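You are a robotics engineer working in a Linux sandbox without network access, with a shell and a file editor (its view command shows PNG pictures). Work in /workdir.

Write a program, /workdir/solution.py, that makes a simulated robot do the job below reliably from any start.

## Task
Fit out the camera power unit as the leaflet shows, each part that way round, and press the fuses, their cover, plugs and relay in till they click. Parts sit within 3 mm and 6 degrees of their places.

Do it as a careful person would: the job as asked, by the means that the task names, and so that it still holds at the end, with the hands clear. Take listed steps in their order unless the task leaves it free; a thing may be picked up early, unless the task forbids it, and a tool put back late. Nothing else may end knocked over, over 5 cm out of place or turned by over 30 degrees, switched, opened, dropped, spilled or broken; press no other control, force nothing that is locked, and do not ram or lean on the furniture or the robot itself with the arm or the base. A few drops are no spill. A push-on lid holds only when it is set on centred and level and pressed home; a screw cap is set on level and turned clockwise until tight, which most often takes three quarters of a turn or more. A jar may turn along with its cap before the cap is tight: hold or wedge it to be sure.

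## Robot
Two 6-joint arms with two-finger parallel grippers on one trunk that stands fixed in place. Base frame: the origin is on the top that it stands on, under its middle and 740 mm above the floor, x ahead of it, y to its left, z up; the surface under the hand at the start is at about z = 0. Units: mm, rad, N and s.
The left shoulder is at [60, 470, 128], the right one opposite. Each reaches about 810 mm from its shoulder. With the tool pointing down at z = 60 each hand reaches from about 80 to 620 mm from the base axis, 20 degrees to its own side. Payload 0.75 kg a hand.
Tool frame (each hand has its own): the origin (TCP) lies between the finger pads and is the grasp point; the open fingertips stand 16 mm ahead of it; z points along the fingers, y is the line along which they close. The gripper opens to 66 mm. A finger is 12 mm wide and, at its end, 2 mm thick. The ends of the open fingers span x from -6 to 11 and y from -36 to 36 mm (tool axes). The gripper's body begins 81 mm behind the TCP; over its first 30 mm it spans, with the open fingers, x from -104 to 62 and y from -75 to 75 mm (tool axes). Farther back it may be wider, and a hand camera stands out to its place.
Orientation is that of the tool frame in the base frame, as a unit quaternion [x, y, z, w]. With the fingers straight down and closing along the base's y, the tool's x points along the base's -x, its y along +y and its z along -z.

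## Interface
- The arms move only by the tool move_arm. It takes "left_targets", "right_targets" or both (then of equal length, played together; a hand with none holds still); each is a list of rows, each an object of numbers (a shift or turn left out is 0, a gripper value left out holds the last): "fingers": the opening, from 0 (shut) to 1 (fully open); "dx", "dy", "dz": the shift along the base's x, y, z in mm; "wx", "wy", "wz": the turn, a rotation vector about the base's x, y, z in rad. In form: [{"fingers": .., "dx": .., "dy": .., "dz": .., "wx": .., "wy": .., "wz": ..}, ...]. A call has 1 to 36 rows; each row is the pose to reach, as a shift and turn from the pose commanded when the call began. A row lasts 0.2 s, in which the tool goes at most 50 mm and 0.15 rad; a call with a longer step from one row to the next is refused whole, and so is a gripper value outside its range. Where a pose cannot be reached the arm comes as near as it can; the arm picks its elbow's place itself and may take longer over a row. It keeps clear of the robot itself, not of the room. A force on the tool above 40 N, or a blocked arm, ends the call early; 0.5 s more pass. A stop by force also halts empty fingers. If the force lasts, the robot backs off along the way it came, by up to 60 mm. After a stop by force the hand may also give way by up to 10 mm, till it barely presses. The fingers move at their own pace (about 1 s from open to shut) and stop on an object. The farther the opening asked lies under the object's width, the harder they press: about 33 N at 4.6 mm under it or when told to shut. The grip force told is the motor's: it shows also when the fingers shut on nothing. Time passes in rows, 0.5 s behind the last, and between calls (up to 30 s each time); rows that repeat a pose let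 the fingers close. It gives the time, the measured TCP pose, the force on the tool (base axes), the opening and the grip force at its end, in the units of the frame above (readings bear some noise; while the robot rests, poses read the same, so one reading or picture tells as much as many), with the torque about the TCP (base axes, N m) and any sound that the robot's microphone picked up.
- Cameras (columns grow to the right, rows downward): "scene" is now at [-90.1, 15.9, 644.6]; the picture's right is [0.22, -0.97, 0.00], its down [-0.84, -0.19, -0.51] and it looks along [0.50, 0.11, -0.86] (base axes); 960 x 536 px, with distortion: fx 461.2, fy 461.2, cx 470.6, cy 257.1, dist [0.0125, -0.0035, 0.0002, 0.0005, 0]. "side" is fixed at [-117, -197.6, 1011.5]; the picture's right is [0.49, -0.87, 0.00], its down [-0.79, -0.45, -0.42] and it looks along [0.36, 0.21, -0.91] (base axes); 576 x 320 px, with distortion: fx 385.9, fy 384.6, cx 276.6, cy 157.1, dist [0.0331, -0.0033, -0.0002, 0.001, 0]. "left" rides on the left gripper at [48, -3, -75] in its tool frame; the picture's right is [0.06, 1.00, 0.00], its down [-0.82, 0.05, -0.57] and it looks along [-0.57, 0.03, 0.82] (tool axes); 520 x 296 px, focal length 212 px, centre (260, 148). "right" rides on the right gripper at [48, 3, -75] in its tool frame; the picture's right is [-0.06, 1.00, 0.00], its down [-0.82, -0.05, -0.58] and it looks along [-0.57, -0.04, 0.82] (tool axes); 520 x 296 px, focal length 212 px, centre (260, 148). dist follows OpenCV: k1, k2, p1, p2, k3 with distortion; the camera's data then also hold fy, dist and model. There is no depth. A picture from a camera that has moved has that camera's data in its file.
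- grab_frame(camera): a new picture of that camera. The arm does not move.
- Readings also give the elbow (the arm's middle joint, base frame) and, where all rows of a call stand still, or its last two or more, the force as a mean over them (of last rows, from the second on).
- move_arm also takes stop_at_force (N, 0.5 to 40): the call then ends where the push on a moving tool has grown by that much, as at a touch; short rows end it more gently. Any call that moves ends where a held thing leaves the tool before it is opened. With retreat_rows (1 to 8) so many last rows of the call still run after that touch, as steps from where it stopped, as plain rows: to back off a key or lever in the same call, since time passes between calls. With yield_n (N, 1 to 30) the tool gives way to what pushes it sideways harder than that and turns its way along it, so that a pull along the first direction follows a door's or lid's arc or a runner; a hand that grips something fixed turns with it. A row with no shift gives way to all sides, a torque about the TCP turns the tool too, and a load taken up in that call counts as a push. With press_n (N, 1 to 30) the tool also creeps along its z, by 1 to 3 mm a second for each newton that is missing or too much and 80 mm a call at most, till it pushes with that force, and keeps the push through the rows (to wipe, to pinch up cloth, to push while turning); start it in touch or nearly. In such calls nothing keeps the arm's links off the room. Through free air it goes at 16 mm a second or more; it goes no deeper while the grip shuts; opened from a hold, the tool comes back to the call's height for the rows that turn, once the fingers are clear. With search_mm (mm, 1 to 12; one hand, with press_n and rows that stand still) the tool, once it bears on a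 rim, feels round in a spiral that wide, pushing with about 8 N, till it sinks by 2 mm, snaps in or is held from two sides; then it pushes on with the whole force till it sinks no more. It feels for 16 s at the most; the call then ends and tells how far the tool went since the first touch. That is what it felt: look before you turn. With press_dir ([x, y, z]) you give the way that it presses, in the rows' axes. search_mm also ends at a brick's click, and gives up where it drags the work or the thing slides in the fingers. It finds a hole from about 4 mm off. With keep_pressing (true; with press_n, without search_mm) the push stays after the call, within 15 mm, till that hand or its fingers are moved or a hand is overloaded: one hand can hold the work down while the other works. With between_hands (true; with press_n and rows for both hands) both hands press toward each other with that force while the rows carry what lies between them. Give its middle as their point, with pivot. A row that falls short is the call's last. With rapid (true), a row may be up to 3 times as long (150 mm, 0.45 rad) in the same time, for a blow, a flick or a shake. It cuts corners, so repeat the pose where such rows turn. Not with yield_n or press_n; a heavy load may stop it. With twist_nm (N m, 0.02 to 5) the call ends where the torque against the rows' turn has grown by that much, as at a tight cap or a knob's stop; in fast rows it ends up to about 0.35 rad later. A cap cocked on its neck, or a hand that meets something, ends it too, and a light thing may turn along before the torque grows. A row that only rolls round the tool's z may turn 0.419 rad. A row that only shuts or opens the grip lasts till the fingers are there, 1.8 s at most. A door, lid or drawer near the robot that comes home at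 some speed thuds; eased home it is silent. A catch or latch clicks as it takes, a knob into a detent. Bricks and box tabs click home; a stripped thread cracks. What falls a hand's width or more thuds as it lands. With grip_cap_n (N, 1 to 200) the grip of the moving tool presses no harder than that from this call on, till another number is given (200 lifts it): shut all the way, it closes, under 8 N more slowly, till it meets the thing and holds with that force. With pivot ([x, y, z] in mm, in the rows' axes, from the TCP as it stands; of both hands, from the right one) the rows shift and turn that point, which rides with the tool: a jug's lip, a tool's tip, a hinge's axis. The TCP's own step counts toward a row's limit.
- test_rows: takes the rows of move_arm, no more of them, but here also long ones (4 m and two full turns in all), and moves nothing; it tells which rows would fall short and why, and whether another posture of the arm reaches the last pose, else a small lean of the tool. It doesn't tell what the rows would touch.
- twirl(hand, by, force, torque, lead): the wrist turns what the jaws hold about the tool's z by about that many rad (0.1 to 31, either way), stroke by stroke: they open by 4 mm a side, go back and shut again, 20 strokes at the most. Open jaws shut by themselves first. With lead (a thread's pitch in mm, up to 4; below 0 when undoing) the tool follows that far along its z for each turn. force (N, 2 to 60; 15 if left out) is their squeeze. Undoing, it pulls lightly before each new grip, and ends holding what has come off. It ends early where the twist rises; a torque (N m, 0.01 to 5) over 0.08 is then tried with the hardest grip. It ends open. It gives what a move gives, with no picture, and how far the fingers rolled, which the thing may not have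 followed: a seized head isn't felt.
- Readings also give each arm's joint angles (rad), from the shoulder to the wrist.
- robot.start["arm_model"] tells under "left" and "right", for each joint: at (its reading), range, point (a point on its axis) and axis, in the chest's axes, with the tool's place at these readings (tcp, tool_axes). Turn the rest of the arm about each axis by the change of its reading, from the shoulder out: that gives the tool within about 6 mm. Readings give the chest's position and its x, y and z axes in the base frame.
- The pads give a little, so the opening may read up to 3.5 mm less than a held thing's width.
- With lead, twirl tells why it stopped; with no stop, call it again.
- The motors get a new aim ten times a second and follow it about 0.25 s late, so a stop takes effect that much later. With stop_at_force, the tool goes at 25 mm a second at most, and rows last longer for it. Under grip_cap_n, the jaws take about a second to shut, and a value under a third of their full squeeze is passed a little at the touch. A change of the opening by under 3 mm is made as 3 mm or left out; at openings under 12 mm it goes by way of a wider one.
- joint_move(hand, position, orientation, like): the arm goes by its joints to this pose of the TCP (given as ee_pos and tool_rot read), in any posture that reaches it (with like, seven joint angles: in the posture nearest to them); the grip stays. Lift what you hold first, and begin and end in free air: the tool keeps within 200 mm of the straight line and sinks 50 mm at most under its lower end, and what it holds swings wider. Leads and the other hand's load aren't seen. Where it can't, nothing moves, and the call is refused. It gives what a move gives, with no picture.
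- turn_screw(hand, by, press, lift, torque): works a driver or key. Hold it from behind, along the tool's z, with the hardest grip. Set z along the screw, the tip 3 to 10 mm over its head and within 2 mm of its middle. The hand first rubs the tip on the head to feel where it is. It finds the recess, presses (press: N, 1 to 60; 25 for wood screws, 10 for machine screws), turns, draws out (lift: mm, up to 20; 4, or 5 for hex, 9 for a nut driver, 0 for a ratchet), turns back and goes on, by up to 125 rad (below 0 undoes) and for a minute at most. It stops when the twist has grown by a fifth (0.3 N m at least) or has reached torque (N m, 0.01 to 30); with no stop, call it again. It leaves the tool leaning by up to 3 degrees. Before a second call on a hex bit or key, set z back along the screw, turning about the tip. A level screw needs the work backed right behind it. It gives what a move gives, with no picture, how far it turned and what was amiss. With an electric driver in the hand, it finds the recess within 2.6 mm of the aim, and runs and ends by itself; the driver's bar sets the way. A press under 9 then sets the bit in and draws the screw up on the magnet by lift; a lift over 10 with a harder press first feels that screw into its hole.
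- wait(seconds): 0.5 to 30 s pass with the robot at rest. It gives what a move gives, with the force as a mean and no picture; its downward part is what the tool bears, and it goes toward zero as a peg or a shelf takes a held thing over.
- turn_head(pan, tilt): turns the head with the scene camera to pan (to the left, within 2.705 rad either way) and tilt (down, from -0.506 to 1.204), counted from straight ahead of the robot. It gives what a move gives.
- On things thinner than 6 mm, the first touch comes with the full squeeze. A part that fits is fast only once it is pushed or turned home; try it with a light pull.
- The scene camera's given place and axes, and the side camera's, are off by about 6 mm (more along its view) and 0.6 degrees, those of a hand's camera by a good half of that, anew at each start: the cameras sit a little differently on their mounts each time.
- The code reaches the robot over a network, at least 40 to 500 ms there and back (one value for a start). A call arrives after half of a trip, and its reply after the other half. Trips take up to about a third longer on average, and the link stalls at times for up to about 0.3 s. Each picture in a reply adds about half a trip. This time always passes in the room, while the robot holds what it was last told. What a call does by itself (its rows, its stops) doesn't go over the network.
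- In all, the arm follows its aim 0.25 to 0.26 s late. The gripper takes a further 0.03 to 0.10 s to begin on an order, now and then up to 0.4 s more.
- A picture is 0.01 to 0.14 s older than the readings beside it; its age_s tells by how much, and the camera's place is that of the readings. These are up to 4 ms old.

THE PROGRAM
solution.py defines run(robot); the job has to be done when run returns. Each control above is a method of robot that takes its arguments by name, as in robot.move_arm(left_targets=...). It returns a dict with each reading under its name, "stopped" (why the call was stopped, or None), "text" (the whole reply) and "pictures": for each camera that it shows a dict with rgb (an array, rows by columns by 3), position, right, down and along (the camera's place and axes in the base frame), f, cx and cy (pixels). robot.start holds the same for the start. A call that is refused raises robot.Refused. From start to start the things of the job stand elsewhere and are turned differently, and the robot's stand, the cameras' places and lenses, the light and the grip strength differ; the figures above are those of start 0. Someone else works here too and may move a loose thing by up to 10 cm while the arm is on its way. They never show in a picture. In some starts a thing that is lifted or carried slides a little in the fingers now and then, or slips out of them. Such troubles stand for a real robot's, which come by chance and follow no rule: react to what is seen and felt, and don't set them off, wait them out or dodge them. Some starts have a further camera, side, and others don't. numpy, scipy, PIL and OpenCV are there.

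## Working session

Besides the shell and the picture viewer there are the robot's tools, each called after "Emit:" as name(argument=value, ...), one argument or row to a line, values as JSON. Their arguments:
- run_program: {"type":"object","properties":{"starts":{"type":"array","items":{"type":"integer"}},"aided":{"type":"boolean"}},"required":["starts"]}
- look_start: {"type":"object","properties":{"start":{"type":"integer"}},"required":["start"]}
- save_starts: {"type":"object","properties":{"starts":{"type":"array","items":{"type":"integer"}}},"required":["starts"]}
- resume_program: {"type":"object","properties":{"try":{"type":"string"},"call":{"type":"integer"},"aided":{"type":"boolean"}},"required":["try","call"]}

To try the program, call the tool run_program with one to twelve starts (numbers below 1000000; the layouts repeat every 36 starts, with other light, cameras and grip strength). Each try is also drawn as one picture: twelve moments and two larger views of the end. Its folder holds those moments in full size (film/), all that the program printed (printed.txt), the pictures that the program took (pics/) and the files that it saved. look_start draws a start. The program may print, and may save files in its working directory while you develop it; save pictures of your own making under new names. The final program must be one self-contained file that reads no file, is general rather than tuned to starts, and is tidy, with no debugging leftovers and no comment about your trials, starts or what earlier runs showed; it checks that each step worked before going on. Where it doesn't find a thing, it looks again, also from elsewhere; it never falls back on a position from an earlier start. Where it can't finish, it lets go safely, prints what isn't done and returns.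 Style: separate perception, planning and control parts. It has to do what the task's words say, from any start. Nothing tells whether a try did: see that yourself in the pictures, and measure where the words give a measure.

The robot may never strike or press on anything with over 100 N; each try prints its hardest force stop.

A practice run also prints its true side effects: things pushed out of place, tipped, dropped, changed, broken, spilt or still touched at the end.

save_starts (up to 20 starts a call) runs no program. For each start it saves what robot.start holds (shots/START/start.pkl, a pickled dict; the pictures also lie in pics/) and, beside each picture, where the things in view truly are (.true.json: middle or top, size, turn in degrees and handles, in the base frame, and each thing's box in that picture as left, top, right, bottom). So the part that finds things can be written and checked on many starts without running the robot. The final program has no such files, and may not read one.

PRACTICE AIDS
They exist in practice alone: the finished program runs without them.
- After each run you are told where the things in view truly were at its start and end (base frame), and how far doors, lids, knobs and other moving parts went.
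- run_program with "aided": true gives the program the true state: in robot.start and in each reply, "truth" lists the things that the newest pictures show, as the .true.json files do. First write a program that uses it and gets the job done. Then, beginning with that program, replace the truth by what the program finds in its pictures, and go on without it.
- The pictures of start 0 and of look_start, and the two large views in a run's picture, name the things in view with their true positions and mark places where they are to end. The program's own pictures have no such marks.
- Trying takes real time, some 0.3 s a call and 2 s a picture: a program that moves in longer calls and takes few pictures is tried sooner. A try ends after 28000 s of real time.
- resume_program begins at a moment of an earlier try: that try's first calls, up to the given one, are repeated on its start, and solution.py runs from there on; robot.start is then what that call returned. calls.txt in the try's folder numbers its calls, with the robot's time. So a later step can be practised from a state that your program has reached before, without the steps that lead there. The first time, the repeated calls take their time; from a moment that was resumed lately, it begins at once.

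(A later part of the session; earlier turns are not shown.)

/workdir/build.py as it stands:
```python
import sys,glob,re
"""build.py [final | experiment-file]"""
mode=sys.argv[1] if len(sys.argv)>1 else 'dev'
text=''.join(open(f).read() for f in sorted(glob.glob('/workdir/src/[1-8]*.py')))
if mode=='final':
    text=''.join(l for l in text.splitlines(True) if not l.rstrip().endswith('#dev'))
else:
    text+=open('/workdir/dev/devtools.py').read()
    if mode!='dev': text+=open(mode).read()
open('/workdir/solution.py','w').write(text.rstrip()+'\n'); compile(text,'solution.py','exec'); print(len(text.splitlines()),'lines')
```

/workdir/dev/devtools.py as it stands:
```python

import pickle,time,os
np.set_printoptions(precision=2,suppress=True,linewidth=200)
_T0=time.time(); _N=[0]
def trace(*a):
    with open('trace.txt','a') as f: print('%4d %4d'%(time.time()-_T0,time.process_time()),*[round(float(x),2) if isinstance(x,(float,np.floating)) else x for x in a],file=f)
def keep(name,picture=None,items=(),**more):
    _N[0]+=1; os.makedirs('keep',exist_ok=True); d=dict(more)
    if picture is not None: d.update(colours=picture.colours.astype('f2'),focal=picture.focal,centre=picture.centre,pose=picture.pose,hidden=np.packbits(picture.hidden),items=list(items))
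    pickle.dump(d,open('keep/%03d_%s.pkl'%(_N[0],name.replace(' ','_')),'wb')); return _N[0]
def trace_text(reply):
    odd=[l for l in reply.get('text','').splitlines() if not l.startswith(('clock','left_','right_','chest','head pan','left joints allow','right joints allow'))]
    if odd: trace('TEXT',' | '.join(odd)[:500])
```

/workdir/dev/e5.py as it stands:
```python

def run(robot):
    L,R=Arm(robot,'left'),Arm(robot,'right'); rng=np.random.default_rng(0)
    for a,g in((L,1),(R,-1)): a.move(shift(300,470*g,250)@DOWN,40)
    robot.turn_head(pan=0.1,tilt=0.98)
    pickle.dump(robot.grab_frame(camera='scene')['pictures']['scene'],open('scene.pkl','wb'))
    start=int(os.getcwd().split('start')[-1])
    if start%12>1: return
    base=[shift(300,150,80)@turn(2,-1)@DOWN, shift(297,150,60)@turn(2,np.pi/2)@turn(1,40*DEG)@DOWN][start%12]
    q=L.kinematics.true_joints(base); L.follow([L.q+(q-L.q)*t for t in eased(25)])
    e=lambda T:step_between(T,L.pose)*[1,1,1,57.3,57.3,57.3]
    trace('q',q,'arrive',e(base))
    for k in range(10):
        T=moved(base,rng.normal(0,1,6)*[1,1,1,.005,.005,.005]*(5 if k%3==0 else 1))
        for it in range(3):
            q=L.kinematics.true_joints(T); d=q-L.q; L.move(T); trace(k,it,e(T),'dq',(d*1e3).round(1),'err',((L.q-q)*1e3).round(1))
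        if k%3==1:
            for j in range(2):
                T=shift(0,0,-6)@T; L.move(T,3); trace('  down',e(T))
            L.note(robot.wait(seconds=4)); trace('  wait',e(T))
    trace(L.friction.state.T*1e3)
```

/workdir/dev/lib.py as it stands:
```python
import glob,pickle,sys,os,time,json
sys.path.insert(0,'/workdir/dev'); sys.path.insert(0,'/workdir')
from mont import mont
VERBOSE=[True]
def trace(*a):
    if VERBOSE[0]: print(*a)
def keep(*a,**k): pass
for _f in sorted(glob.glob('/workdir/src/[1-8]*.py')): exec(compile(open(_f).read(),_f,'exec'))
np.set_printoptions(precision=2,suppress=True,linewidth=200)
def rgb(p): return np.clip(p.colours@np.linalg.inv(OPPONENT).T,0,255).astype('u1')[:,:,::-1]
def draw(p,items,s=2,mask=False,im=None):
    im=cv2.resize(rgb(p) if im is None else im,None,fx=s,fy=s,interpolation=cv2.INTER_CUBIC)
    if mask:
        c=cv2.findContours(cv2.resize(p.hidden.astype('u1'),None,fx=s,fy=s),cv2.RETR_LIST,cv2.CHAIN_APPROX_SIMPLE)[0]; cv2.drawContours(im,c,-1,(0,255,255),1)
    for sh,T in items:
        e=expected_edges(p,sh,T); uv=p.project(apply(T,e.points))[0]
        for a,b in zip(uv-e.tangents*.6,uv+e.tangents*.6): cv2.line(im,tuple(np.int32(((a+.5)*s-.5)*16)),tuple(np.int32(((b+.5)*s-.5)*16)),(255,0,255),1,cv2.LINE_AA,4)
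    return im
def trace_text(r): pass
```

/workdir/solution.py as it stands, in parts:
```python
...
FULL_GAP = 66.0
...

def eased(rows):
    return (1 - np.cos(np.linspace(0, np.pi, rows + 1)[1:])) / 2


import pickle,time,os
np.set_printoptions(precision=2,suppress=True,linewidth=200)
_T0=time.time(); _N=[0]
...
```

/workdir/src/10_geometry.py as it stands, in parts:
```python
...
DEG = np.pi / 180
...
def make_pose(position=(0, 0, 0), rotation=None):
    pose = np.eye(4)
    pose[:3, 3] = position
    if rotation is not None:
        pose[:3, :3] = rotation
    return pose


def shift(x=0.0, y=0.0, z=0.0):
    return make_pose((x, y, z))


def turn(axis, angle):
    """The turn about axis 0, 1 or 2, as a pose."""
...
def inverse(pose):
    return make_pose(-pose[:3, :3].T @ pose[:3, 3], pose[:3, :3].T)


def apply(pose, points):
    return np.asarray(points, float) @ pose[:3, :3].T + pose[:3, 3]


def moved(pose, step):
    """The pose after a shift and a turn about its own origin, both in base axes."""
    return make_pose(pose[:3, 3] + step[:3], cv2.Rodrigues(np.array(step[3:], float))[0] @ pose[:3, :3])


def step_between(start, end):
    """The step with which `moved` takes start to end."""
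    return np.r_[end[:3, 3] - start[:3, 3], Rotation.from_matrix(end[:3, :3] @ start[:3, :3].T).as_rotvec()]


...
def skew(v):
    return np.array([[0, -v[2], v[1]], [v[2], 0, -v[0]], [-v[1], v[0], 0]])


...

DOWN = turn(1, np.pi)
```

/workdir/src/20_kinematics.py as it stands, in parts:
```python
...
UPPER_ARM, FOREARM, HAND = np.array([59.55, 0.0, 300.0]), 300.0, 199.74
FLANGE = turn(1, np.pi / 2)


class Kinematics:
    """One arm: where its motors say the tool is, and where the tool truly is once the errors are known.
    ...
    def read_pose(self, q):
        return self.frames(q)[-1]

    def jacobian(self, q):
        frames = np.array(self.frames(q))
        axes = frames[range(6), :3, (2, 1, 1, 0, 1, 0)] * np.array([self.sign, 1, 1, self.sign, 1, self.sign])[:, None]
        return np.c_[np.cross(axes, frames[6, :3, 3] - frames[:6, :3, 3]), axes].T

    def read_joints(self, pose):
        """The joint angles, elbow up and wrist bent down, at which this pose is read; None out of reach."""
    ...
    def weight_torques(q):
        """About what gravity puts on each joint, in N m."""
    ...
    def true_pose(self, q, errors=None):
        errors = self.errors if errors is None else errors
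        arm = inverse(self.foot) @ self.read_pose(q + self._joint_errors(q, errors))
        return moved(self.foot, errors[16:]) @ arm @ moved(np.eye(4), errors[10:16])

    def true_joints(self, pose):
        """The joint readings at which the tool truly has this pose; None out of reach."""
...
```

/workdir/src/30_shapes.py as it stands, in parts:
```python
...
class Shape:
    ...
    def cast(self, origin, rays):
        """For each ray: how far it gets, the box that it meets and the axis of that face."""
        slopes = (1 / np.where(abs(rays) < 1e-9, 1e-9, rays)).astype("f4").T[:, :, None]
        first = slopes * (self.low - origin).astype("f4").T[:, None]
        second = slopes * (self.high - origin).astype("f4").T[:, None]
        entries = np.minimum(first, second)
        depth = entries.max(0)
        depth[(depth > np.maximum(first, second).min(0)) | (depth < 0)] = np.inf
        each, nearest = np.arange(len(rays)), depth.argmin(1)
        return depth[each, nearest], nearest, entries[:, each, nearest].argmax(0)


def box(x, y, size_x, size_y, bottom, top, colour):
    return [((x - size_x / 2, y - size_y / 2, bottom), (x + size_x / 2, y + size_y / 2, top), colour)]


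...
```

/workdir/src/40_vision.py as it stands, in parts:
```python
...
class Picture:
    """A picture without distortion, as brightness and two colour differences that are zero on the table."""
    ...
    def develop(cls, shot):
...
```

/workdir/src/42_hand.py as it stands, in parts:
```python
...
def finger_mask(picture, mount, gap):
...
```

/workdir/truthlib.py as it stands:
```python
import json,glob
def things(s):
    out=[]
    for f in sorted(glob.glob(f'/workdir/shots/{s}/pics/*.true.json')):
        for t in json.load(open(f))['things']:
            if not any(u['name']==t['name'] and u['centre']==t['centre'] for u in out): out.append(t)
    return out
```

View /workdir/view/a.png

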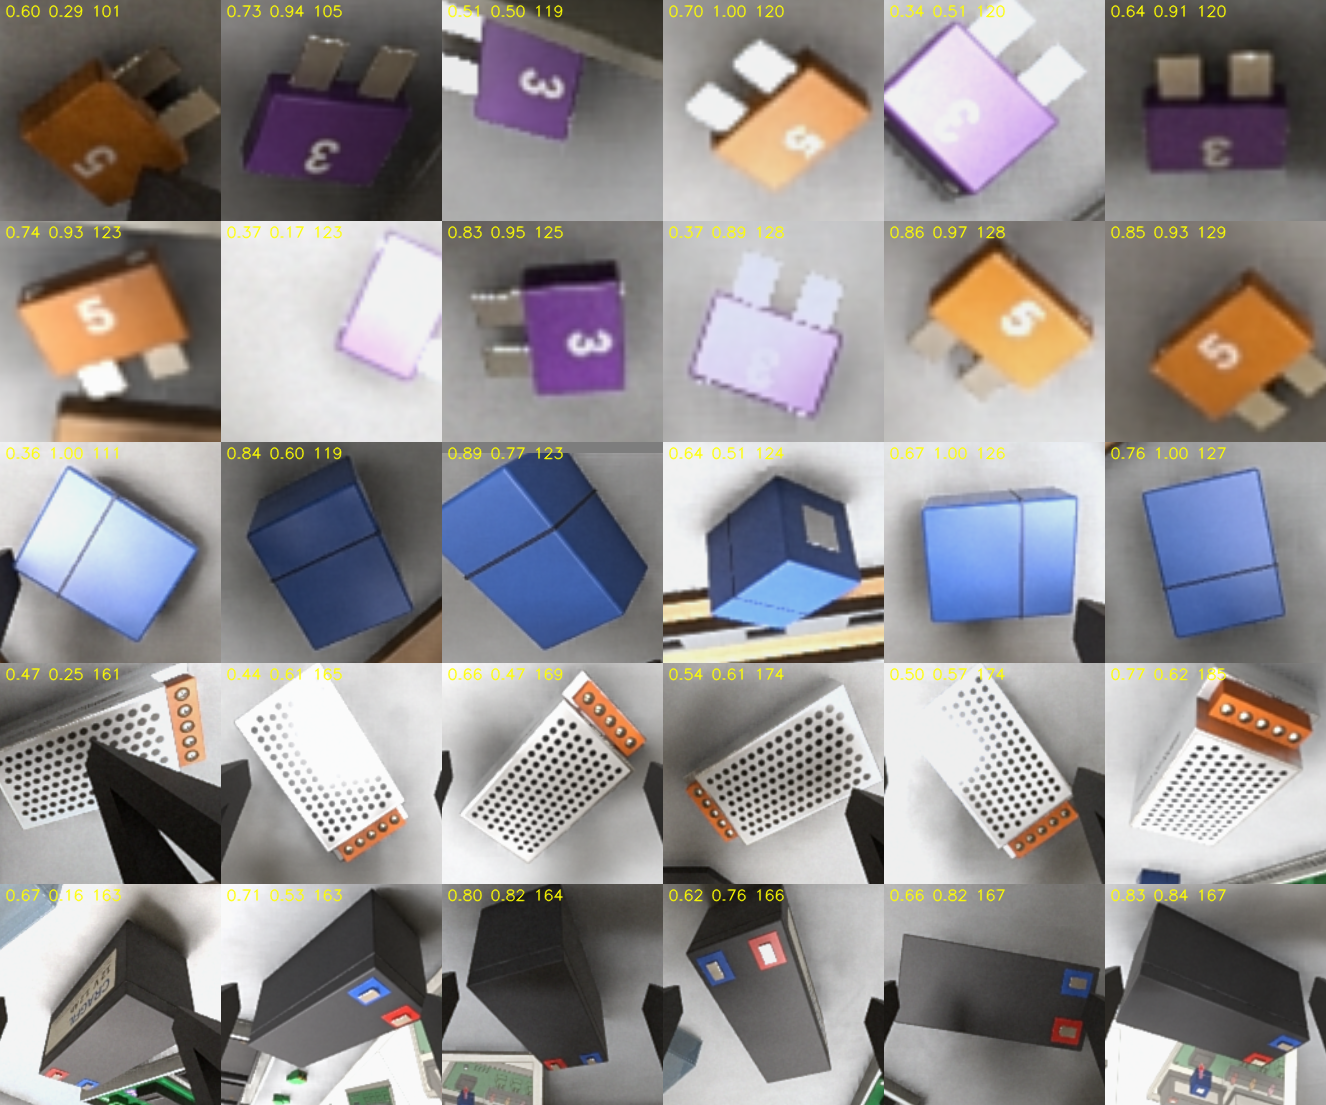

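```bash
cd /workdir && cat dev/e6.py | head -40; python3 - <<'E'
import pickle,numpy as np
np.set_printoptions(precision=1,suppress=True,linewidth=200)
log=pickle.load(open('runs/011_start13/log.pkl','rb'))
last=None
for k,a,b,t in log:
    if k in('zup','wz','ramp','bigalt','xrun'): print(k,b,round(t,1))
E
```

```text
def run(robot):
    L=Arm(robot,'left'); rng=np.random.default_rng(0); k=L.kinematics; log=[]
    L.move(shift(300,300,200)@DOWN,40)
    base=shift(297,150,80)@turn(2,np.pi/2)@turn(1,40*DEG)@DOWN
    L.note(robot.joint_move(hand='left',position=base[:3,3].tolist(),orientation=Rotation.from_matrix(base[:3,:3]).as_quat().tolist())); L.aim=base
    q0=k.read_joints(base)
    def go(kind,seq):
        L.send([q0+np.asarray(d)*1e-3 for d in seq]); log.append((kind,np.array(seq),(L.q-q0)*1e3,L.reply['left_joint angles'],L.reply['clock'],L.force,L.reply['left_ft_torque'],L.read_pose))
    W=np.array([3,18,9,4,5.5,4]); S=np.array([1,2,1.5,1,1,1]); go('start',[np.zeros(6)])
    for i in list(range(1,21))+list(range(19,-21,-1)): go('ramp',[S*i])
    for j in range(5): go('hold',[S*-20]*5)
    for rep in range(4):
        for s in(1,-1): go('big',[S*20*s*(2*t-1) for t in eased(8)]+[S*20*s]*2)
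    for rep in range(3):
        for s in(1,-1): go('jump',[S*20*s]*3)
    for rep in range(8):
        c=rng.normal(0,1,6)*4*(rep>2)
        go('dither',[c+W*a for a in(1.6,1.6,-1.45,-1.45,1.3,1.3,-1.2,-1.2,1.1,1.1,-1,-1,.9,.9,-.8,-.8,.6,-.4,0)])
    pickle.dump((q0,log),open('log.pkl','wb'))
zup [ 1.5  7.1  2.7 -6.8 -3.   3.1] 17.6
zup [ 1.2 11.1  3.5 -8.3 -4.4  2.3] 18.4
zup [ 1.3 14.2  6.3 -7.3 -5.8  0.8] 19.3
zup [ 0.6 17.6  7.9 -7.4 -3.5  1.2] 20.1
zup [ 1.6 20.3  9.  -7.8 -6.3  0.4] 21.0
zup [ 1.4 22.5 10.8 -8.8 -4.7  4.9] 21.9
zup [ 1.3 25.6 11.8 -7.6 -5.3  0.9] 22.7
zup [-0.1 29.5  9.  -5.8 -2.9  0.2] 23.8
zup [-0.5 32.4 10.2  0.6 -4.6 -4. ] 24.7
zup [ 0.7 33.6 12.6  2.1 -6.2 -5.6] 25.5
zup [ 0.7 33.6 12.3  1.  -6.4 -3.3] 26.4
zup [ 0.1 31.5 13.5  0.7 -5.1 -4.4] 27.3
zup [-1.2 32.4 13.3  1.3 -1.  -7.9] 28.1
zup [-1.5 29.4 14.   1.1 -1.7 -4.7] 29.0
xrun [ 0.7 25.7 16.3  1.8 -3.7 -3.4] 29.9
xrun [ 2.9 22.9 13.9 -3.4 -4.6  4. ] 30.7
xrun [ 3.3 20.2 17.3  2.1 -5.8  1. ] 31.6
xrun [ 1.7 17.2 19.   3.5 -7.6 -3.4] 32.5
xrun [ 2.4 15.8 12.5 -0.  -5.   0.1] 33.3
xrun [ 1.3 13.5 13.2 -1.5 -3.4  1.1] 34.2
xrun [ 1.3 11.7 13.9  3.5 -4.1 -2.7] 35.1
xrun [-1.   7.7 14.2  0.5 -5.2 -3.5] 36.0
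xrun [-0.5  7.  12.3  2.2 -3.1 -5.8] 36.9
xrun [-1.   4.8 13.   1.4 -2.2 -3.5] 37.8
xrun [ 0.6  3.1 14.   0.  -2.4 -2.2] 38.6
xrun [ 1.5  1.5 15.7  2.9 -4.  -5.6] 39.5
xrun [ 4.5  0.7 12.7 -0.8 -6.1  0.6] 40.4
xrun [ 2.6 -1.5 15.4  1.7 -4.  -2.6] 41.2
wz [ 0.   1.9 12.7  0.6  1.8 -7.5] 42.1
wz [ 3.1  3.6  8.7 -5.7 -0.   1.4] 43.0
wz [ 3.4  4.9  7.7 -8.2 -0.9  5.7] 43.9
wz [ 3.   6.   5.8 -2.  -1.5 -2.8] 44.8
wz [ 1.3  7.8  3.9 -1.9  1.  -2.7] 45.6
wz [-0.   9.4  1.5 -7.3  6.1 -4.2] 46.5
wz [  0.3  11.9   0.1 -10.7   1.1   6.6] 47.4
wz [ -1.   13.4  -0.9 -10.    4.9   1. ] 48.2
wz [-3.8 15.2 -2.1 -2.1  6.6 -7.9] 49.1
wz [-0.7 15.5 -2.  -8.9  4.   2. ] 49.9
wz [-3.1 16.2  2.   0.9  2.4 -4.3] 50.9
wz [-3.9 18.  -0.3  0.8  5.5 -5.8] 51.8
wz [-4.3 18.8 -2.  -1.9  8.2 -7.8] 52.6
wz [-2.2 20.7  1.1  7.2  0.4 -9.9] 53.5
ramp [ -2.2  17.6  15.4   9.9  -6.9 -10.7] 66.8
ramp [-1.5 18.9 13.4 -2.2 -1.9  3.4] 67.6
ramp [ 0.3 20.3 14.4 -2.8 -2.5  3.2] 68.5
ramp [ 0.9 21.8 14.4 -8.8 -0.5  5.3] 69.4
ramp [ 0.2 25.4  7.9 -7.   1.7  4.4] 70.3
ramp [ 0.6 25.5  9.6 -0.5  2.5 -0.4] 71.2
ramp [ 0.3 27.4  9.5 -8.4  3.6  1.8] 72.1
ramp [ 1.1 28.7 11.  -6.7  2.8  4.7] 73.0
ramp [ 1.1 30.8 11.  -8.9  6.3 11.1] 73.8
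ramp [ 1.1 30.5 10.4 -5.4  5.6  2.4] 74.7
ramp [ 2.  31.7 12.  -3.3  5.6  2.3] 75.5
ramp [  3.   29.8  13.3 -13.8   2.   12.7] 76.4
ramp [ 1.4 31.7 11.8 -0.   3.3 -1.8] 77.3
ramp [ 1.5 33.5 12.3 -2.4 -2.2 -0.9] 78.2
bigalt [  1.5  25.6   3.4 -12.3   1.4   6.8] 91.7
bigalt [ 3.1 29.5 11.8 -3.8 10.9  7. ] 93.0
bigalt [  3.8  -5.3  -3.3 -16.1  -5.8  16.8] 94.3
bigalt [ 2.4 35.1 14.8  5.8  1.5 -8.5] 95.6
bigalt [ 11.6  -1.9  -1.1  -8.7 -10.1  17.9] 96.9
bigalt [14.4 33.1 18.5 -6.2 -9.  14.5] 98.2
bigalt [  9.7  -6.5   9.6  -6.2 -17.1  10.6] 99.4
bigalt [ 6.8 28.9  9.7 -9.8  2.   6.8] 100.7
bigalt [  0.4  -3.4  -6.1 -15.1  -0.   13.1] 102.0
bigalt [  5.6  22.2  16.6 -17.6   9.6  21.1] 103.2
bigalt [-2.7 -7.8  4.3 -4.1 -3.7  1. ] 104.5
bigalt [-3.7 30.4 11.2  0.3 10.3 -3. ] 105.8
bigalt [-12.   -9.4  -2.4 -15.3   7.9   3.8] 107.1
bigalt [ -2.4  18.3  17.7 -10.2  13.5  11.1] 108.4
```

```bash
cd /workdir && python3 - <<'E'
import sys; sys.path.insert(0,'dev')
from lib import *
np.set_printoptions(precision=1,suppress=True,linewidth=200)
log=pickle.load(open('runs/011_start13/log.pkl','rb'))
k=Kinematics('left'); q=k.read_joints(shift(311,150,101)@turn(2,np.pi/2+.07)@turn(1,40*DEG)@DOWN); J=k.jacobian(q); print(q)
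for kind in ('bigalt','zbig','rampalt'):
  R=np.array([J@b*1e-3 for kk,a,b,t in log if kk==kind]); R[:,3:]*=1e3
  print(kind); print(np.c_[R[0::2],R[1::2]])
q0,log=pickle.load(open('runs/010_start1/log.pkl','rb')); J=k.jacobian(q0)
for kind in ('big','jump','dither'):
  R=np.array([J@(l[2]-l[1][-1])*1e-3 for l in log if l[0]==kind]); R[:,3:]*=1e3
  print(kind); print(np.c_[R[0::2],R[1::2]])
E
grep -n "joint_move\|jm(" dev/e5.py | head; cat runs/009_start12/trace.txt | head -30
```

```text
[0.7 0.  2.2 0.9 0.7 1.7]
bigalt
[[ -2.1   1.9 -12.2  25.6  21.9  -4.3  -6.8   2.4 -16.   28.1  43.3  -6.9]
 [  0.9  -0.2   2.    4.1  -8.6   3.4  -5.6   2.4 -18.4  27.7  37.7  -6.5]
 [ -1.4  -2.3   0.5   2.6  -2.9   3.6  -8.2   1.3 -19.6  35.1  39.7  -1.1]
 [ -2.    0.   -0.9   4.9  -7.1   5.8  -5.6   1.7 -15.4  30.   31.2  -8.5]
 [  1.5   0.    2.2   3.2  -6.7   0.9  -8.4   3.9 -15.7  34.7  42.3  -5.8]
 [  0.7   1.8   1.4   0.2  -7.1   3.5  -4.4   3.7 -15.9  26.2  38.8  -5. ]
 [  3.2   3.8   3.2   2.6  -8.5   1.1  -6.8   5.4 -14.   28.8  40.5  -3.6]]
zbig
[[ -4.8   5.3 -14.4  28.3  30.6  -1.2  -0.9   2.   -0.3   8.4   5.5   2.2]
 [ -3.6   4.2 -12.8  25.6  24.5   2.5  -1.2   1.    0.5   6.2   4.7  -3.7]
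 [ -3.4   4.  -12.8  24.2  22.3   2.2  -0.8   1.4  -0.5   4.    1.9  -0.1]
 [ -4.3   4.8 -14.3  27.3  25.6   2.7  -2.    2.1  -1.3   9.9   5.8  -0.6]
 [ -4.8   5.3 -14.6  28.5  26.6   0.7  -0.4   1.4   0.5   6.5   3.5   1.3]
 [ -2.6   4.2 -12.2  23.7  23.3   4.5  -0.4   1.2   0.6   6.6   3.5   1.2]
 [ -5.    5.2 -14.8  27.5  28.8   3.3  -3.    1.1  -2.    9.4   7.   -0.6]]
rampalt
[[ -3.9   2.7 -16.6  30.3  30.   -1.6  -4.7   2.7 -17.5  33.4  33.7  -1.8]
 [ -3.4   2.7 -15.7  28.5  27.9  -2.4  -4.3   2.6 -16.7  32.1  32.3  -1.4]
 [ -3.    2.3 -15.3  30.3  26.6  -3.9  -4.4   2.5 -16.4  31.1  33.7  -5.2]
 [ -3.4   2.4 -14.9  31.2  28.2  -4.8  -4.2   2.3 -15.7  29.9  32.4  -4.8]
 [ -3.1   2.2 -14.2  29.   25.3  -3.6  -3.8   2.1 -15.1  28.7  31.   -4.4]
 [ -2.8   1.9 -13.4  27.   26.4  -4.3  -3.9   1.8 -14.4  28.9  29.2  -2.3]
 [ -2.6   1.9 -12.8  25.9  21.8  -4.   -3.5   1.9 -13.8  27.4  26.5  -4.4]]Traceback (most recent call last):
  File "<stdin>", line 9, in <module>
ValueError: too many values to unpack (expected 2)
cat: runs/009_start12/trace.txt: No such file or directory
```

```bash
cd /workdir && python3 - <<'E'
from truthlib import *
import numpy as np
for s in range(36):
    T=things(s); odd=[]
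    for t in T:
        n=t['name']
        if any(k in n for k in('fuse','plug','relay','supply','battery')) and 'stand' not in n:
            big=max(t['size'])>50
            if t['tilt']!=(0 if big else 90) or t['foot_top_z'][0]>0.5 or ('plug' in n and t['foot_top_z'][1]!=12): odd.append((n,t['centre'],t['tilt'],t['foot_top_z']))
    cnt=sum(any(k in t['name'] for k in('fuse','plug','relay','supply','battery')) and 'stand' not in t['name'] for t in T)
    if odd or cnt!=12: print(s,cnt,odd)
print(sorted({t['name'] for s in range(36) for t in things(s)}))
for t in things(5):
    if not any(k in t['name'] for k in('fuse','plug','relay','supply','battery')): print(t)
E
```

```text
1 12 [('pink fuse', [249.0, -210.0, 6.0], 110, [0.0, 11.0]), ('orange fuse', [361.0, -206.0, 6.0], 110, [0.0, 11.0])]
2 12 [('purple fuse', [340.0, -56.0, 6.0], 100, [0.0, 13.0])]
5 12 [('purple fuse', [298.0, 21.0, 9.0], 90, [6.0, 11.0]), ('pink fuse', [286.0, -111.0, 9.0], 90, [6.0, 11.0])]
7 12 [('output plug', [265.0, -96.0, 12.0], 90, [6.0, 18.0])]
11 12 [('orange fuse', [277.0, -186.0, 9.0], 90, [6.0, 11.0])]
12 12 [('purple fuse', [299.0, -64.0, 9.0], 90, [6.0, 11.0])]
13 12 [('output plug', [381.0, -59.0, 9.0], 102, [0.0, 17.0])]
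14 12 [('orange fuse', [358.0, -64.0, 7.0], 83, [-1.0, 15.0])]
18 12 [('orange fuse', [341.0, -148.0, 6.0], 109, [0.0, 11.0])]
20 12 [('orange fuse', [451.0, -134.0, 9.0], 90, [6.0, 11.0])]
21 12 [('output plug', [347.0, -23.0, 8.0], 75, [-2.0, 18.0])]
23 12 [('orange fuse', [329.0, -175.0, 8.0], 110, [0.0, 16.0]), ('output plug', [272.0, -91.0, 12.0], 90, [6.0, 18.0])]
24 12 [('output plug', [359.0, -110.0, 9.0], 90, [0.0, 18.0])]
27 12 [('pink fuse', [370.0, -108.0, 6.0], 110, [0.0, 11.0]), ('red fuse', [322.0, -189.0, 9.0], 90, [6.0, 11.0])]
28 12 [('output plug', [311.0, -167.0, 12.0], 90, [6.0, 18.0])]
31 12 [('orange fuse', [232.0, -169.0, 9.0], 90, [6.0, 11.0])]
35 12 [('output plug', [310.0, -14.0, 12.0], 90, [6.0, 18.0])]
['backup battery', 'blue relay', 'diode ring', 'fuse cover', 'fuse stand', 'leaflet', 'orange fuse', 'output plug', 'pink fuse', 'power board', 'power unit chassis', 'purple fuse', 'red fuse', 'ribbed parts board', 'sealing ring', 'sensor board', 'supply module', 'tail cap']
{'name': 'diode ring', 'centre': [380.0, -364.0, 19.0], 'size': [46.0, 46.0, 6.0], 'yaw': -90.0, 'tilt': 0, 'foot_top_z': [16.0, 22.0]}
{'name': 'power board', 'centre': [296.0, -364.0, 21.0], 'size': [46.0, 46.0, 11.0], 'yaw': -90.0, 'tilt': 0, 'foot_top_z': [16.0, 27.0]}
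{'name': 'ribbed parts board', 'centre': [338.0, -320.0, 8.0], 'size': [170.0, 160.0, 16.0], 'yaw': -90.0, 'tilt': 0, 'foot_top_z': [0.0, 16.0]}
{'name': 'tail cap', 'centre': [403.0, -655.0, 39.0], 'size': [58.0, 58.0, 77.0], 'yaw': -78.0, 'tilt': 0, 'foot_top_z': [0.0, 77.0]}
```

```bash
cd /workdir && cat > src/60_control.py <<'E'


# ======================================================================================
# Control
# ======================================================================================

class Friction:
    """Each joint trails its command: it rests `sag` past it, less `play` in the way that it last moved."""

    DRIFT = np.array([0.0015, 0.006, 0.004, 0.003, 0.003, 0.002])
    NOISE = np.array([0.001, 0.0015, 0.0018, 0.003, 0.0025, 0.003])

    def __init__(self):
        self.state = np.c_[np.zeros(6), [0.003, 0.018, 0.008, 0.004, 0.005, 0.004]]
        self.doubt = np.array([np.diag([size, size / 2]) ** 2 for size in self.DRIFT])

    @property
    def play(self):
        return self.state[:, 1]

    def sag(self, q):
        usual = np.array([0, -0.005, 0.006, 0, 0.001, 0]) + [0, 0.0032, 0, 0.022, 0.005, 0] * Kinematics.weight_torques(q)
        return usual + self.state[:, 0]

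    def command(self, q, ways):
        return q - self.sag(q) + ways * self.play

    def outcome(self, q, command):
        """Where joints that stand at q come to rest under a command."""
        middle = command + self.sag(q)
        return np.clip(q, middle - self.play, middle + self.play)

    def forget(self, amount):
        self.doubt += np.array([np.diag([size, size / 5]) ** 2 for size in self.DRIFT * min(amount + 0.25, 1.5)])

    def learn(self, q, command, ways):
        misses = np.clip(command - self.command(q, ways), -0.03, 0.03)
        for joint in np.flatnonzero(ways):
            slope = np.array([1.0, -ways[joint]])
            gain = self.doubt[joint] @ slope / (slope @ self.doubt[joint] @ slope + self.NOISE[joint] ** 2)
            self.state[joint] -= gain * misses[joint]
            self.doubt[joint] -= np.outer(gain, slope @ self.doubt[joint])
        self.state[:, 1] = np.clip(self.play, 0.001, 0.03)


class Arm:
    """Moves one arm by its true pose, with the joints' friction made up for."""

    def __init__(self, robot, side):
        self.robot, self.side = robot, side
        self.kinematics, self.friction = Kinematics(side), Friction()
        self.note(robot.start)
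        self.aim, self.heard = self.read_pose, ""

    def note(self, reply):
        trace_text(reply)  #dev
        self.reply = reply
        self.read_pose = make_pose(reply[f"{self.side}_ee_pos"], Rotation.from_quat(reply[f"{self.side}_tool_rot"]).as_matrix())
        self.q = self.kinematics.read_joints(self.read_pose)
        self.gap = reply[f"{self.side}_finger_gap"]
        self.force = np.array(reply[f"{self.side}_wrist_force"])

    @property
    def pose(self):
        return self.kinematics.true_pose(self.q)

    def look(self):
        """A picture from the hand, placed where the camera truly is."""
        picture = Picture.develop(self.robot.grab_frame(camera=self.side)["pictures"][self.side])
        self.q = self.kinematics.read_joints(picture.pose @ inverse(self.kinematics.read_mount))
        picture.pose = self.pose @ self.kinematics.mount
        picture.hidden = finger_mask(picture, self.kinematics.mount, self.gap)
        return picture

    def settle(self):
        """Gives the arm an absolute aim in free air, so that the aim is known again."""
        self.aim = self.kinematics.read_pose(self.friction.command(self.q, 0))
        self.note(self.robot.joint_move(hand=self.side, position=self.aim[:3, 3].tolist(),
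                                        orientation=Rotation.from_matrix(self.aim[:3, :3]).as_quat().tolist()))

    def send(self, poses, gap=None, **options):
        """Plays aims as rows; False where the arm was stopped or fell short."""
        aims = [self.aim]
        for pose in poses:
            start, step = aims[-1], step_between(aims[-1], pose)
            parts = int(max(np.linalg.norm(step[:3]) / 48, np.linalg.norm(step[3:]) / 0.145)) + 1
            aims += [moved(start, step * (part + 1) / parts) for part in range(parts)]
        aims = aims[1:]
        while aims:
            rows = []
            while aims and len(rows) < 36 and np.linalg.norm((step := step_between(self.aim, aims[0]))[3:]) < 2.8:
                last = aims.pop(0)
                rows.append(dict(zip(("dx", "dy", "dz", "wx", "wy", "wz"), step.round(5).tolist())))
                if gap is not None:
                    rows[-1]["fingers"] = float(np.clip(gap / FULL_GAP, 0, 1))
            self.note(self.robot.move_arm(**{f"{self.side}_targets": rows}, **options))
            self.aim, self.heard = last, self.reply["text"]
            if self.reply["stopped"] or "out of reach" in self.heard:
                trace("STOP", self.side, self.reply["stopped"])  #dev
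                self.aim = self.read_pose
                return False
        return True

    def follow(self, path, gap=None):
        """Goes through the joint readings, a row each."""
        anchor, ways, commands = self.q.copy(), np.zeros(6), []
        for q in path:
            moving = abs(q - anchor) > 0.001
            ways[moving], anchor[moving] = np.sign(q - anchor)[moving], q[moving]
            commands.append(self.friction.command(q, ways))
        self.friction.forget(abs(path[-1] - self.q).max())
        done = self.send([self.kinematics.read_pose(command) for command in commands + commands[-1:]], gap)
        if done:
            self.friction.learn(self.q, commands[-1], ways)
        return done

    def nudge(self, goal, point, turning=False, free=True):
        """One short move that takes a point of the tool to where it is in the goal; a mere shift is followed best."""
        before, command = self.q, self.kinematics.read_joints(self.aim)
        if turning:
            target = self.kinematics.true_joints(goal)
            needed = abs(target - before) > 0.6 * Friction.NOISE
            command = np.where(needed, self.friction.command(target, np.sign(target - before)), command)
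            aim = self.kinematics.read_pose(command)
        else:
            slopes, pose = self.kinematics.jacobian(before), self.pose
            at_point, per_mm = slopes[:3] - skew(pose[:3, :3] @ point) @ slopes[3:], np.linalg.inv(slopes)[:, :3]
            wanted, step = apply(goal, point) - apply(pose, point), np.zeros(3)
            for _ in range(30):
                step += 0.5 * (wanted - at_point @ (self.friction.outcome(before, command + per_mm @ step) - before))
            aim = shift(*step) @ self.aim
            command = self.kinematics.read_joints(aim)
        ways = np.sign(self.friction.outcome(before, command) - before)
        done = self.send([aim, aim])
        if done and free:
            surprise = np.sign(self.q - before) * (abs(self.q - before) > 1.5 * Friction.NOISE)
            self.friction.forget(0)
            self.friction.learn(self.q, command, np.where(ways, ways, surprise))
        return done

    def set_gap(self, gap, **options):
        return self.send([self.aim], gap, **options)
E
python3 - <<'E'
import re
s=open('/workdir/src/30_shapes.py').read()
s=s.replace('''        return depth[each, nearest], nearest, entries[:, each, nearest].argmax(0)
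''','''        return depth[each, nearest], nearest, entries[:, each, nearest].argmax(0)

    def distances(self, points):
        beyond = np.maximum(self.low - points[:, None], points[:, None] - self.high)
        return (np.linalg.norm(np.maximum(beyond, 0), axis=2) + np.minimum(beyond.max(2), 0)).min(1)
''')
open('/workdir/src/30_shapes.py','w').write(s)
s=open('/workdir/src/10_geometry.py').read()
s=s.replace('''DOWN = turn(1, np.pi)
''','''def eased(rows):
    return (1 - np.cos(np.linspace(0, np.pi, rows + 1)[1:])) / 2


DOWN = turn(1, np.pi)
''')
open('/workdir/src/10_geometry.py','w').write(s)
s=open('/workdir/src/20_kinematics.py').read()
s=s.replace('FLANGE = turn(1, np.pi / 2)\n','FLANGE = turn(1, np.pi / 2)\nFULL_GAP = 66.0\n')
open('/workdir/src/20_kinematics.py','w').write(s)
E
cat > dev/e8.py <<'E'

def run(robot):
    L=Arm(robot,'left'); rng=np.random.default_rng(0); k=L.kinematics; L.settle()
    def line(end,speed=25):
        start=L.pose; st=step_between(start,end); n=int(1.4*max(np.linalg.norm(st[:3])/speed,np.linalg.norm(st[3:])*300/speed))+2
        return [k.true_joints(moved(start,st*s)) for s in eased(n)]
    L.follow(line(shift(300,300,200)@DOWN))
    R=[turn(2,np.pi/2)@turn(1,40*DEG)@DOWN,turn(2,np.pi/2)@DOWN,turn(2,-np.pi/2)@turn(1,-50*DEG)@DOWN]
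    P=np.array([3.,0,20])
    for r in R:
      for rep in range(8):
        turning=rep%2==1
        goal=shift(300+rng.normal()*25,170+rng.normal()*25,110)@r
        q1=k.true_joints(shift(0,0,60)@goal); n=int(abs(q1-L.q).max()/.07)+3
        L.follow([L.q+(q1-L.q)*s for s in eased(n)]); L.follow(line(shift(0,0,16)@goal,12))
        E=[]
        for h in (12,9,6,4,2,0):
            L.nudge(shift(0,0,h)@goal,P,turning); E.append(apply(L.pose,P)-apply(shift(0,0,h)@goal,P))
            if h==2: L.look()
        L.look()
        trace('turn' if turning else 'shift',np.linalg.norm(np.array(E)[:,:2],axis=1).round(1),'final',apply(L.pose,P)-apply(goal,P),step_between(goal,L.pose)[3:]/DEG)
      trace(L.friction.state.T*1e3)
E
python3 build.py dev/e8.py
```

```text
764 lines
```

Emit:
run_program(
  starts=[1,13],
  aided=true,
)

```text
start 1: the program ran to its end; ended at 292 s after 243 calls; force stops 0; side effects: none; picture: runs/012_start1/film.png
truly, at the start (base frame, mm): supply module middle [250.0, 389.0, 17.0], turned 155.0 degrees; backup battery middle [125.0, 2.0, 26.0], turned 4.0 degrees; purple fuse middle [481.0, -242.0, 3.0], turned 131.0 degrees; pink fuse middle [249.0, -210.0, 6.0], turned -84.0 degrees; orange fuse middle [361.0, -206.0, 6.0], turned 1.0 degrees; red fuse middle [424.0, -159.0, 3.0], turned -32.0 degrees; output plug middle [182.0, -187.0, 6.0], turned -123.0 degrees; output plug middle [99.0, -121.0, 6.0], turned -77.0 degrees; output plug middle [163.0, -130.0, 6.0], turned -87.0 degrees; output plug middle [524.0, -204.0, 6.0], turned 21.0 degrees; blue relay middle [503.0, 165.0, 14.0], turned 145.0 degrees; fuse cover middle [419.0, 331.0, 14.0], turned -70.0 degrees; power unit chassis middle [313.0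, 100.0, 11.0], turned -90.0 degrees; fuse stand middle [302.0, -126.0, 8.0], turned -91.0 degrees; sealing ring middle [380.0, -376.0, 18.0], turned -90.0 degrees; sensor board middle [296.0, -376.0, 23.0], turned -90.0 degrees
truly, at the end (base frame, mm): supply module middle [250.0, 389.0, 17.0], turned 155.0 degrees; backup battery middle [125.0, 2.0, 26.0], turned 4.0 degrees; purple fuse middle [481.0, -242.0, 3.0], turned 131.0 degrees; pink fuse middle [249.0, -210.0, 6.0], turned -84.0 degrees; orange fuse middle [361.0, -206.0, 6.0], turned 1.0 degrees; red fuse middle [424.0, -159.0, 3.0], turned -32.0 degrees; output plug middle [182.0, -187.0, 6.0], turned -123.0 degrees; output plug middle [99.0, -121.0, 6.0], turned -77.0 degrees; output plug middle [163.0, -130.0, 6.0], turned -87.0 degrees; output plug middle [524.0, -204.0, 6.0], turned 21.0 degrees; blue relay middle [503.0, 165.0, 14.0], turned 145.0 degrees; fuse cover middle [419.0, 331.0, 14.0], turned -70.0 degrees; power unit chassis middle [313.0, 100.0, 11.0], turned -90.0 degrees; fuse stand middle [302.0, -126.0, 8.0], turned -91.0 degrees; sealing ring middle [380.0, -376.0, 18.0], turned -90.0 degrees; sensor board middle [296.0, -376.0, 23.0], turned -90.0 degrees

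start 13: the program ran to its end; ended at 290 s after 243 calls; force stops 0; side effects: none; picture: runs/012_start13/film.png
truly, at the start (base frame, mm): supply module middle [45.0, 310.0, 17.0], turned -86.0 degrees; backup battery middle [272.0, 303.0, 26.0], turned -18.0 degrees; purple fuse middle [160.0, -237.0, 3.0], turned 150.0 degrees; pink fuse middle [210.0, -183.0, 3.0], turned 90.0 degrees; orange fuse middle [138.0, -32.0, 3.0], turned -165.0 degrees; red fuse middle [220.0, -134.0, 3.0], turned 26.0 degrees; output plug middle [158.0, 13.0, 6.0], turned -115.0 degrees; output plug middle [443.0, 9.0, 6.0], turned 27.0 degrees; output plug middle [80.0, -72.0, 6.0], turned 43.0 degrees; output plug middle [381.0, -59.0, 9.0], turned 69.0 degrees; blue relay middle [374.0, 278.0, 14.0], turned -84.0 degrees; fuse cover middle [412.0, 380.0, 14.0], turned -157.0 degrees; fuse stand middle [315.0, -131.0, 8.0], turned -92.0 degrees; power unit chassis middle [313.0, 100.0, 11.0], turned -90.0 degrees; sensor board middle [296.0, -376.0, 23.0], turned -90.0 degrees; sealing ring middle [380.0, -376.0, 18.0], turned -90.0 degrees
truly, at the end (base frame, mm): supply module middle [45.0, 310.0, 17.0], turned -86.0 degrees; backup battery middle [272.0, 303.0, 26.0], turned -18.0 degrees; purple fuse middle [160.0, -237.0, 3.0], turned 150.0 degrees; pink fuse middle [210.0, -183.0, 3.0], turned 90.0 degrees; orange fuse middle [138.0, -32.0, 3.0], turned -165.0 degrees; red fuse middle [220.0, -134.0, 3.0], turned 26.0 degrees; output plug middle [158.0, 13.0, 6.0], turned -115.0 degrees; output plug middle [443.0, 9.0, 6.0], turned 27.0 degrees; output plug middle [80.0, -72.0, 6.0], turned 43.0 degrees; output plug middle [381.0, -59.0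, 9.0], turned 69.0 degrees; blue relay middle [374.0, 278.0, 14.0], turned -84.0 degrees; fuse cover middle [412.0, 380.0, 14.0], turned -157.0 degrees; power unit chassis middle [313.0, 100.0, 11.0], turned -90.0 degrees; fuse stand middle [315.0, -131.0, 8.0], turned -92.0 degrees; leaflet middle [591.0, 96.0, 133.0], turned -88.0 degrees; sensor board middle [296.0, -376.0, 23.0], turned -90.0 degrees
```

```bash
cd /workdir && cat runs/012_start*/trace.txt
```

```text
  10    0 shift [1.4 0.1 0.4 0.9 0.4 0.5] final [-0.54 -0.22  0.68] [-0.14 -0.05  0.08]
  17    0 turn [0.2 0.3 0.4 0.1 0.7 1. ] final [-1.38 -0.27 -0.15] [-0.13  0.01 -0.11]
  26    0 shift [0.6 0.4 0.3 0.7 0.3 0.6] final [-0.65 -0.84 -0.03] [-0.17  0.1   0.32]
  33    0 turn [0.6 0.2 0.6 0.5 0.3 0.6] final [-0.85 -0.35 -0.26] [ 0.01  0.12 -0.21]
  40    0 shift [0.3 0.9 0.8 0.8 0.8 0.8] final [-0.58  0.24 -0.38] [-0.08 -0.14  0.21]
  48    0 turn [1.  0.6 0.1 0.9 0.6 0.3] final [-0.61 -0.29 -0.09] [-0.24  0.07  0.16]
  55    0 shift [0.3 0.7 0.4 0.3 0.5 0.5] final [-0.92  0.22  0.08] [-0.04  0.07  0.04]
  62    0 turn [0.4 0.4 0.5 0.3 0.5 1. ] final [-0.63  0.22 -0.14] [ 0.19 -0.22 -0.33]
  62    0 [[ 1.48  4.11  0.93  3.68 -0.35  0.33]
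 [ 2.53 13.36  8.45  2.29  4.3   3.3 ]]
  69    0 shift [0.1 0.3 0.4 0.1 0.9 0.4] final [-0.2  -0.83  0.75] [0.37 0.27 0.27]
  76    0 turn [1.1 0.4 0.9 0.6 0.7 0.4] final [-0.84  0.02 -0.58] [-0.12  0.22 -0.02]
  82    0 shift [0.5 1.1 0.2 0.4 0.7 0.6] final [ 0.04  0.02 -0.4 ] [0.15 0.23 0.11]
  89    1 turn [0.2 0.8 0.6 0.4 0.6 0.8] final [ 0.15 -0.21 -0.17] [-0.24 -0.05 -0.04]
  97    1 shift [0.5 0.5 1.  0.5 0.7 0.4] final [-0.07 -0.17 -0.28] [0.07 0.21 0.38]
 104    1 turn [0.6 0.4 0.6 0.1 0.1 0.5] final [-0.09 -0.06  0.52] [-0.2   0.04  0.27]
 112    1 shift [0.3 0.1 0.6 0.9 0.5 0.4] final [-0.35 -0.71  0.54] [-0.24 -0.17 -0.3 ]
 119    1 turn [0.8 0.8 0.5 0.4 0.8 0.7] final [ 0.37 -0.66  0.59] [-0.32 -0.12  0.01]
 119    1 [[ 1.6   4.06  1.44  1.02 -1.6  -1.58]
 [ 2.89 15.15  8.62  2.96  4.35  3.17]]
 136    1 shift [0.3 0.4 0.2 0.3 0.4 0.7] final [-0.28 -0.08  0.55] [0.17 0.09 0.26]
 146    1 turn [0.5 0.5 0.3 1.3 0.3 0.2] final [-0.11 -0.14  0.57] [-0.05 -0.05  0.29]
 157    1 shift [0.7 0.5 0.6 0.3 0.1 0.9] final [-0.95 -0.04  0.06] [ 0.18 -0.02  0.31]
 166    1 turn [0.3 0.1 0.3 0.3 0.6 1. ] final [0.41 0.2  0.49] [-0.04 -0.19  0.06]
 176    1 shift [0.6 0.8 0.6 0.7 0.3 1.3] final [ 0.82 -0.41  0.22] [0.04 0.1  0.2 ]
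 185    1 turn [0.5 0.1 0.1 0.2 0.5 1. ] final [0.56 0.05 1.26] [-0.03 -0.45  0.23]
 194    1 shift [0.7 0.7 0.6 1.1 0.7 0.6] final [-0.61  0.23  0.23] [ 0.22 -0.21  0.07]
 203    2 turn [0.6 0.4 0.9 0.2 0.4 1. ] final [-1.61 -0.57 -0.14] [-0.04 -0.07  0.09]
 203    2 [[ 1.48 -0.82  4.04  4.84 -2.55  1.91]
 [ 2.39 13.52  8.23  2.94  3.75  2.46]]
  10    0 shift [0.8 0.7 0.9 1.3 0.9 0.4] final [ 0.09 -0.2   0.18] [-0.13  0.21  0.06]
  17    0 turn [1.2 0.8 1.8 0.2 0.6 1.2] final [-0.34  0.63 -2.8 ] [ 0.15  0.17 -0.31]
  25    0 shift [0.9 0.3 0.6 0.1 0.4 0.4] final [ 0.28 -0.86 -0.41] [-0.03  0.14 -0.3 ]
  33    0 turn [0.6 1.  0.7 0.3 0.5 1.5] final [-1.1  -0.16 -0.47] [0.02 0.07 0.16]
  41    0 shift [0.1 0.6 0.3 0.1 1.1 0.3] final [-0.05 -0.68 -1.23] [ 0.07  0.4  -0.03]
  48    0 turn [0.1 1.1 0.7 0.4 0.5 0.5] final [ 0.62  0.15 -0.02] [0.06 0.11 0.15]
  55    0 shift [0.7 0.6 0.8 0.9 0.8 0.6] final [-0.31 -0.07  0.6 ] [-0.1  -0.16 -0.38]
  62    0 turn [1.  0.5 1.  0.4 0.3 0.5] final [-0.41 -0.91 -0.43] [-0.05 -0.13 -0.36]
  62    0 [[ 1.93  3.16  0.51  2.6  -1.2   0.74]
 [ 2.12 13.77  6.69  2.16  3.82  3.38]]
  69    0 shift [1.4 0.6 1.1 0.7 0.9 1. ] final [ 0.82  0.66 -1.09] [ 0.34  0.23 -0.18]
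  77    0 turn [0.9 0.6 0.6 0.8 1.  1. ] final [-0.78 -0.33 -0.07] [ 0.03  0.1  -0.09]
  83    1 shift [1.  0.1 0.2 0.2 0.5 0.4] final [ 0.27  0.03 -0.37] [-0.2   0.11  0.34]
  90    1 turn [0.4 1.2 0.3 0.2 0.7 0.2] final [ 0.1  -0.43 -0.38] [-0.13  0.03 -0.04]
  98    1 shift [0.2 0.3 0.8 0.3 0.2 0.5] final [-0.05 -0.44 -0.82] [-0.11  0.18  0.03]
 105    1 turn [0.4 1.5 1.  1.  0.8 0.7] final [-0.5   0.02  0.3 ] [-0.1   0.04  0.13]
 113    1 shift [0.7 1.1 0.5 0.9 1.8 0.6] final [0.03 0.21 1.15] [0.01 0.31 0.  ]
 121    1 turn [0.7 0.3 0.7 0.6 0.2 0.3] final [-0.11 -0.26 -0.48] [-0.02  0.13 -0.04]
 121    1 [[ 0.15  1.33  1.87 -2.07  1.97  2.15]
 [ 2.55 17.02  9.54  2.54  4.69  3.99]]
 138    1 shift [0.4 0.6 0.1 0.4 1.  1.2] final [ 1.24 -0.12 -0.22] [0.08 0.2  0.13]
 149    1 turn [0.6 1.5 0.8 0.4 0.6 0.7] final [ 0.43 -0.73  0.38] [-0.01  0.   -0.07]
 159    1 shift [1.4 1.6 0.2 0.2 0.2 0.8] final [ 0.7  -1.07  0.49] [ 0.16  0.21 -0.45]
 168    1 turn [0.7 0.3 0.9 0.9 0.6 0.9] final [-0.52 -0.34  0.1 ] [ 0.12 -0.05 -0.08]
 178    1 shift [0.8 0.3 1.1 0.5 0.3 0.7] final [ 0.68 -0.87  0.26] [0.14 0.16 0.07]
 187    1 turn [0.3 0.6 0.8 1.1 1.  0.9] final [-0.48  0.13 -0.66] [-0.05  0.06 -0.05]
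 197    2 shift [1.1 0.5 0.7 0.5 0.4 0.9] final [ 0.55 -0.11 -0.57] [ 0.15 -0.02 -0.19]
 206    2 turn [0.5 0.2 0.4 0.2 1.  0.2] final [-0.41 -0.52 -0.64] [0.07 0.14 0.09]
 206    2 [[-1.37  4.44  3.2   7.99 -1.89 -1.3 ]
 [ 2.   14.47  9.25  3.36  4.43  4.05]]
```

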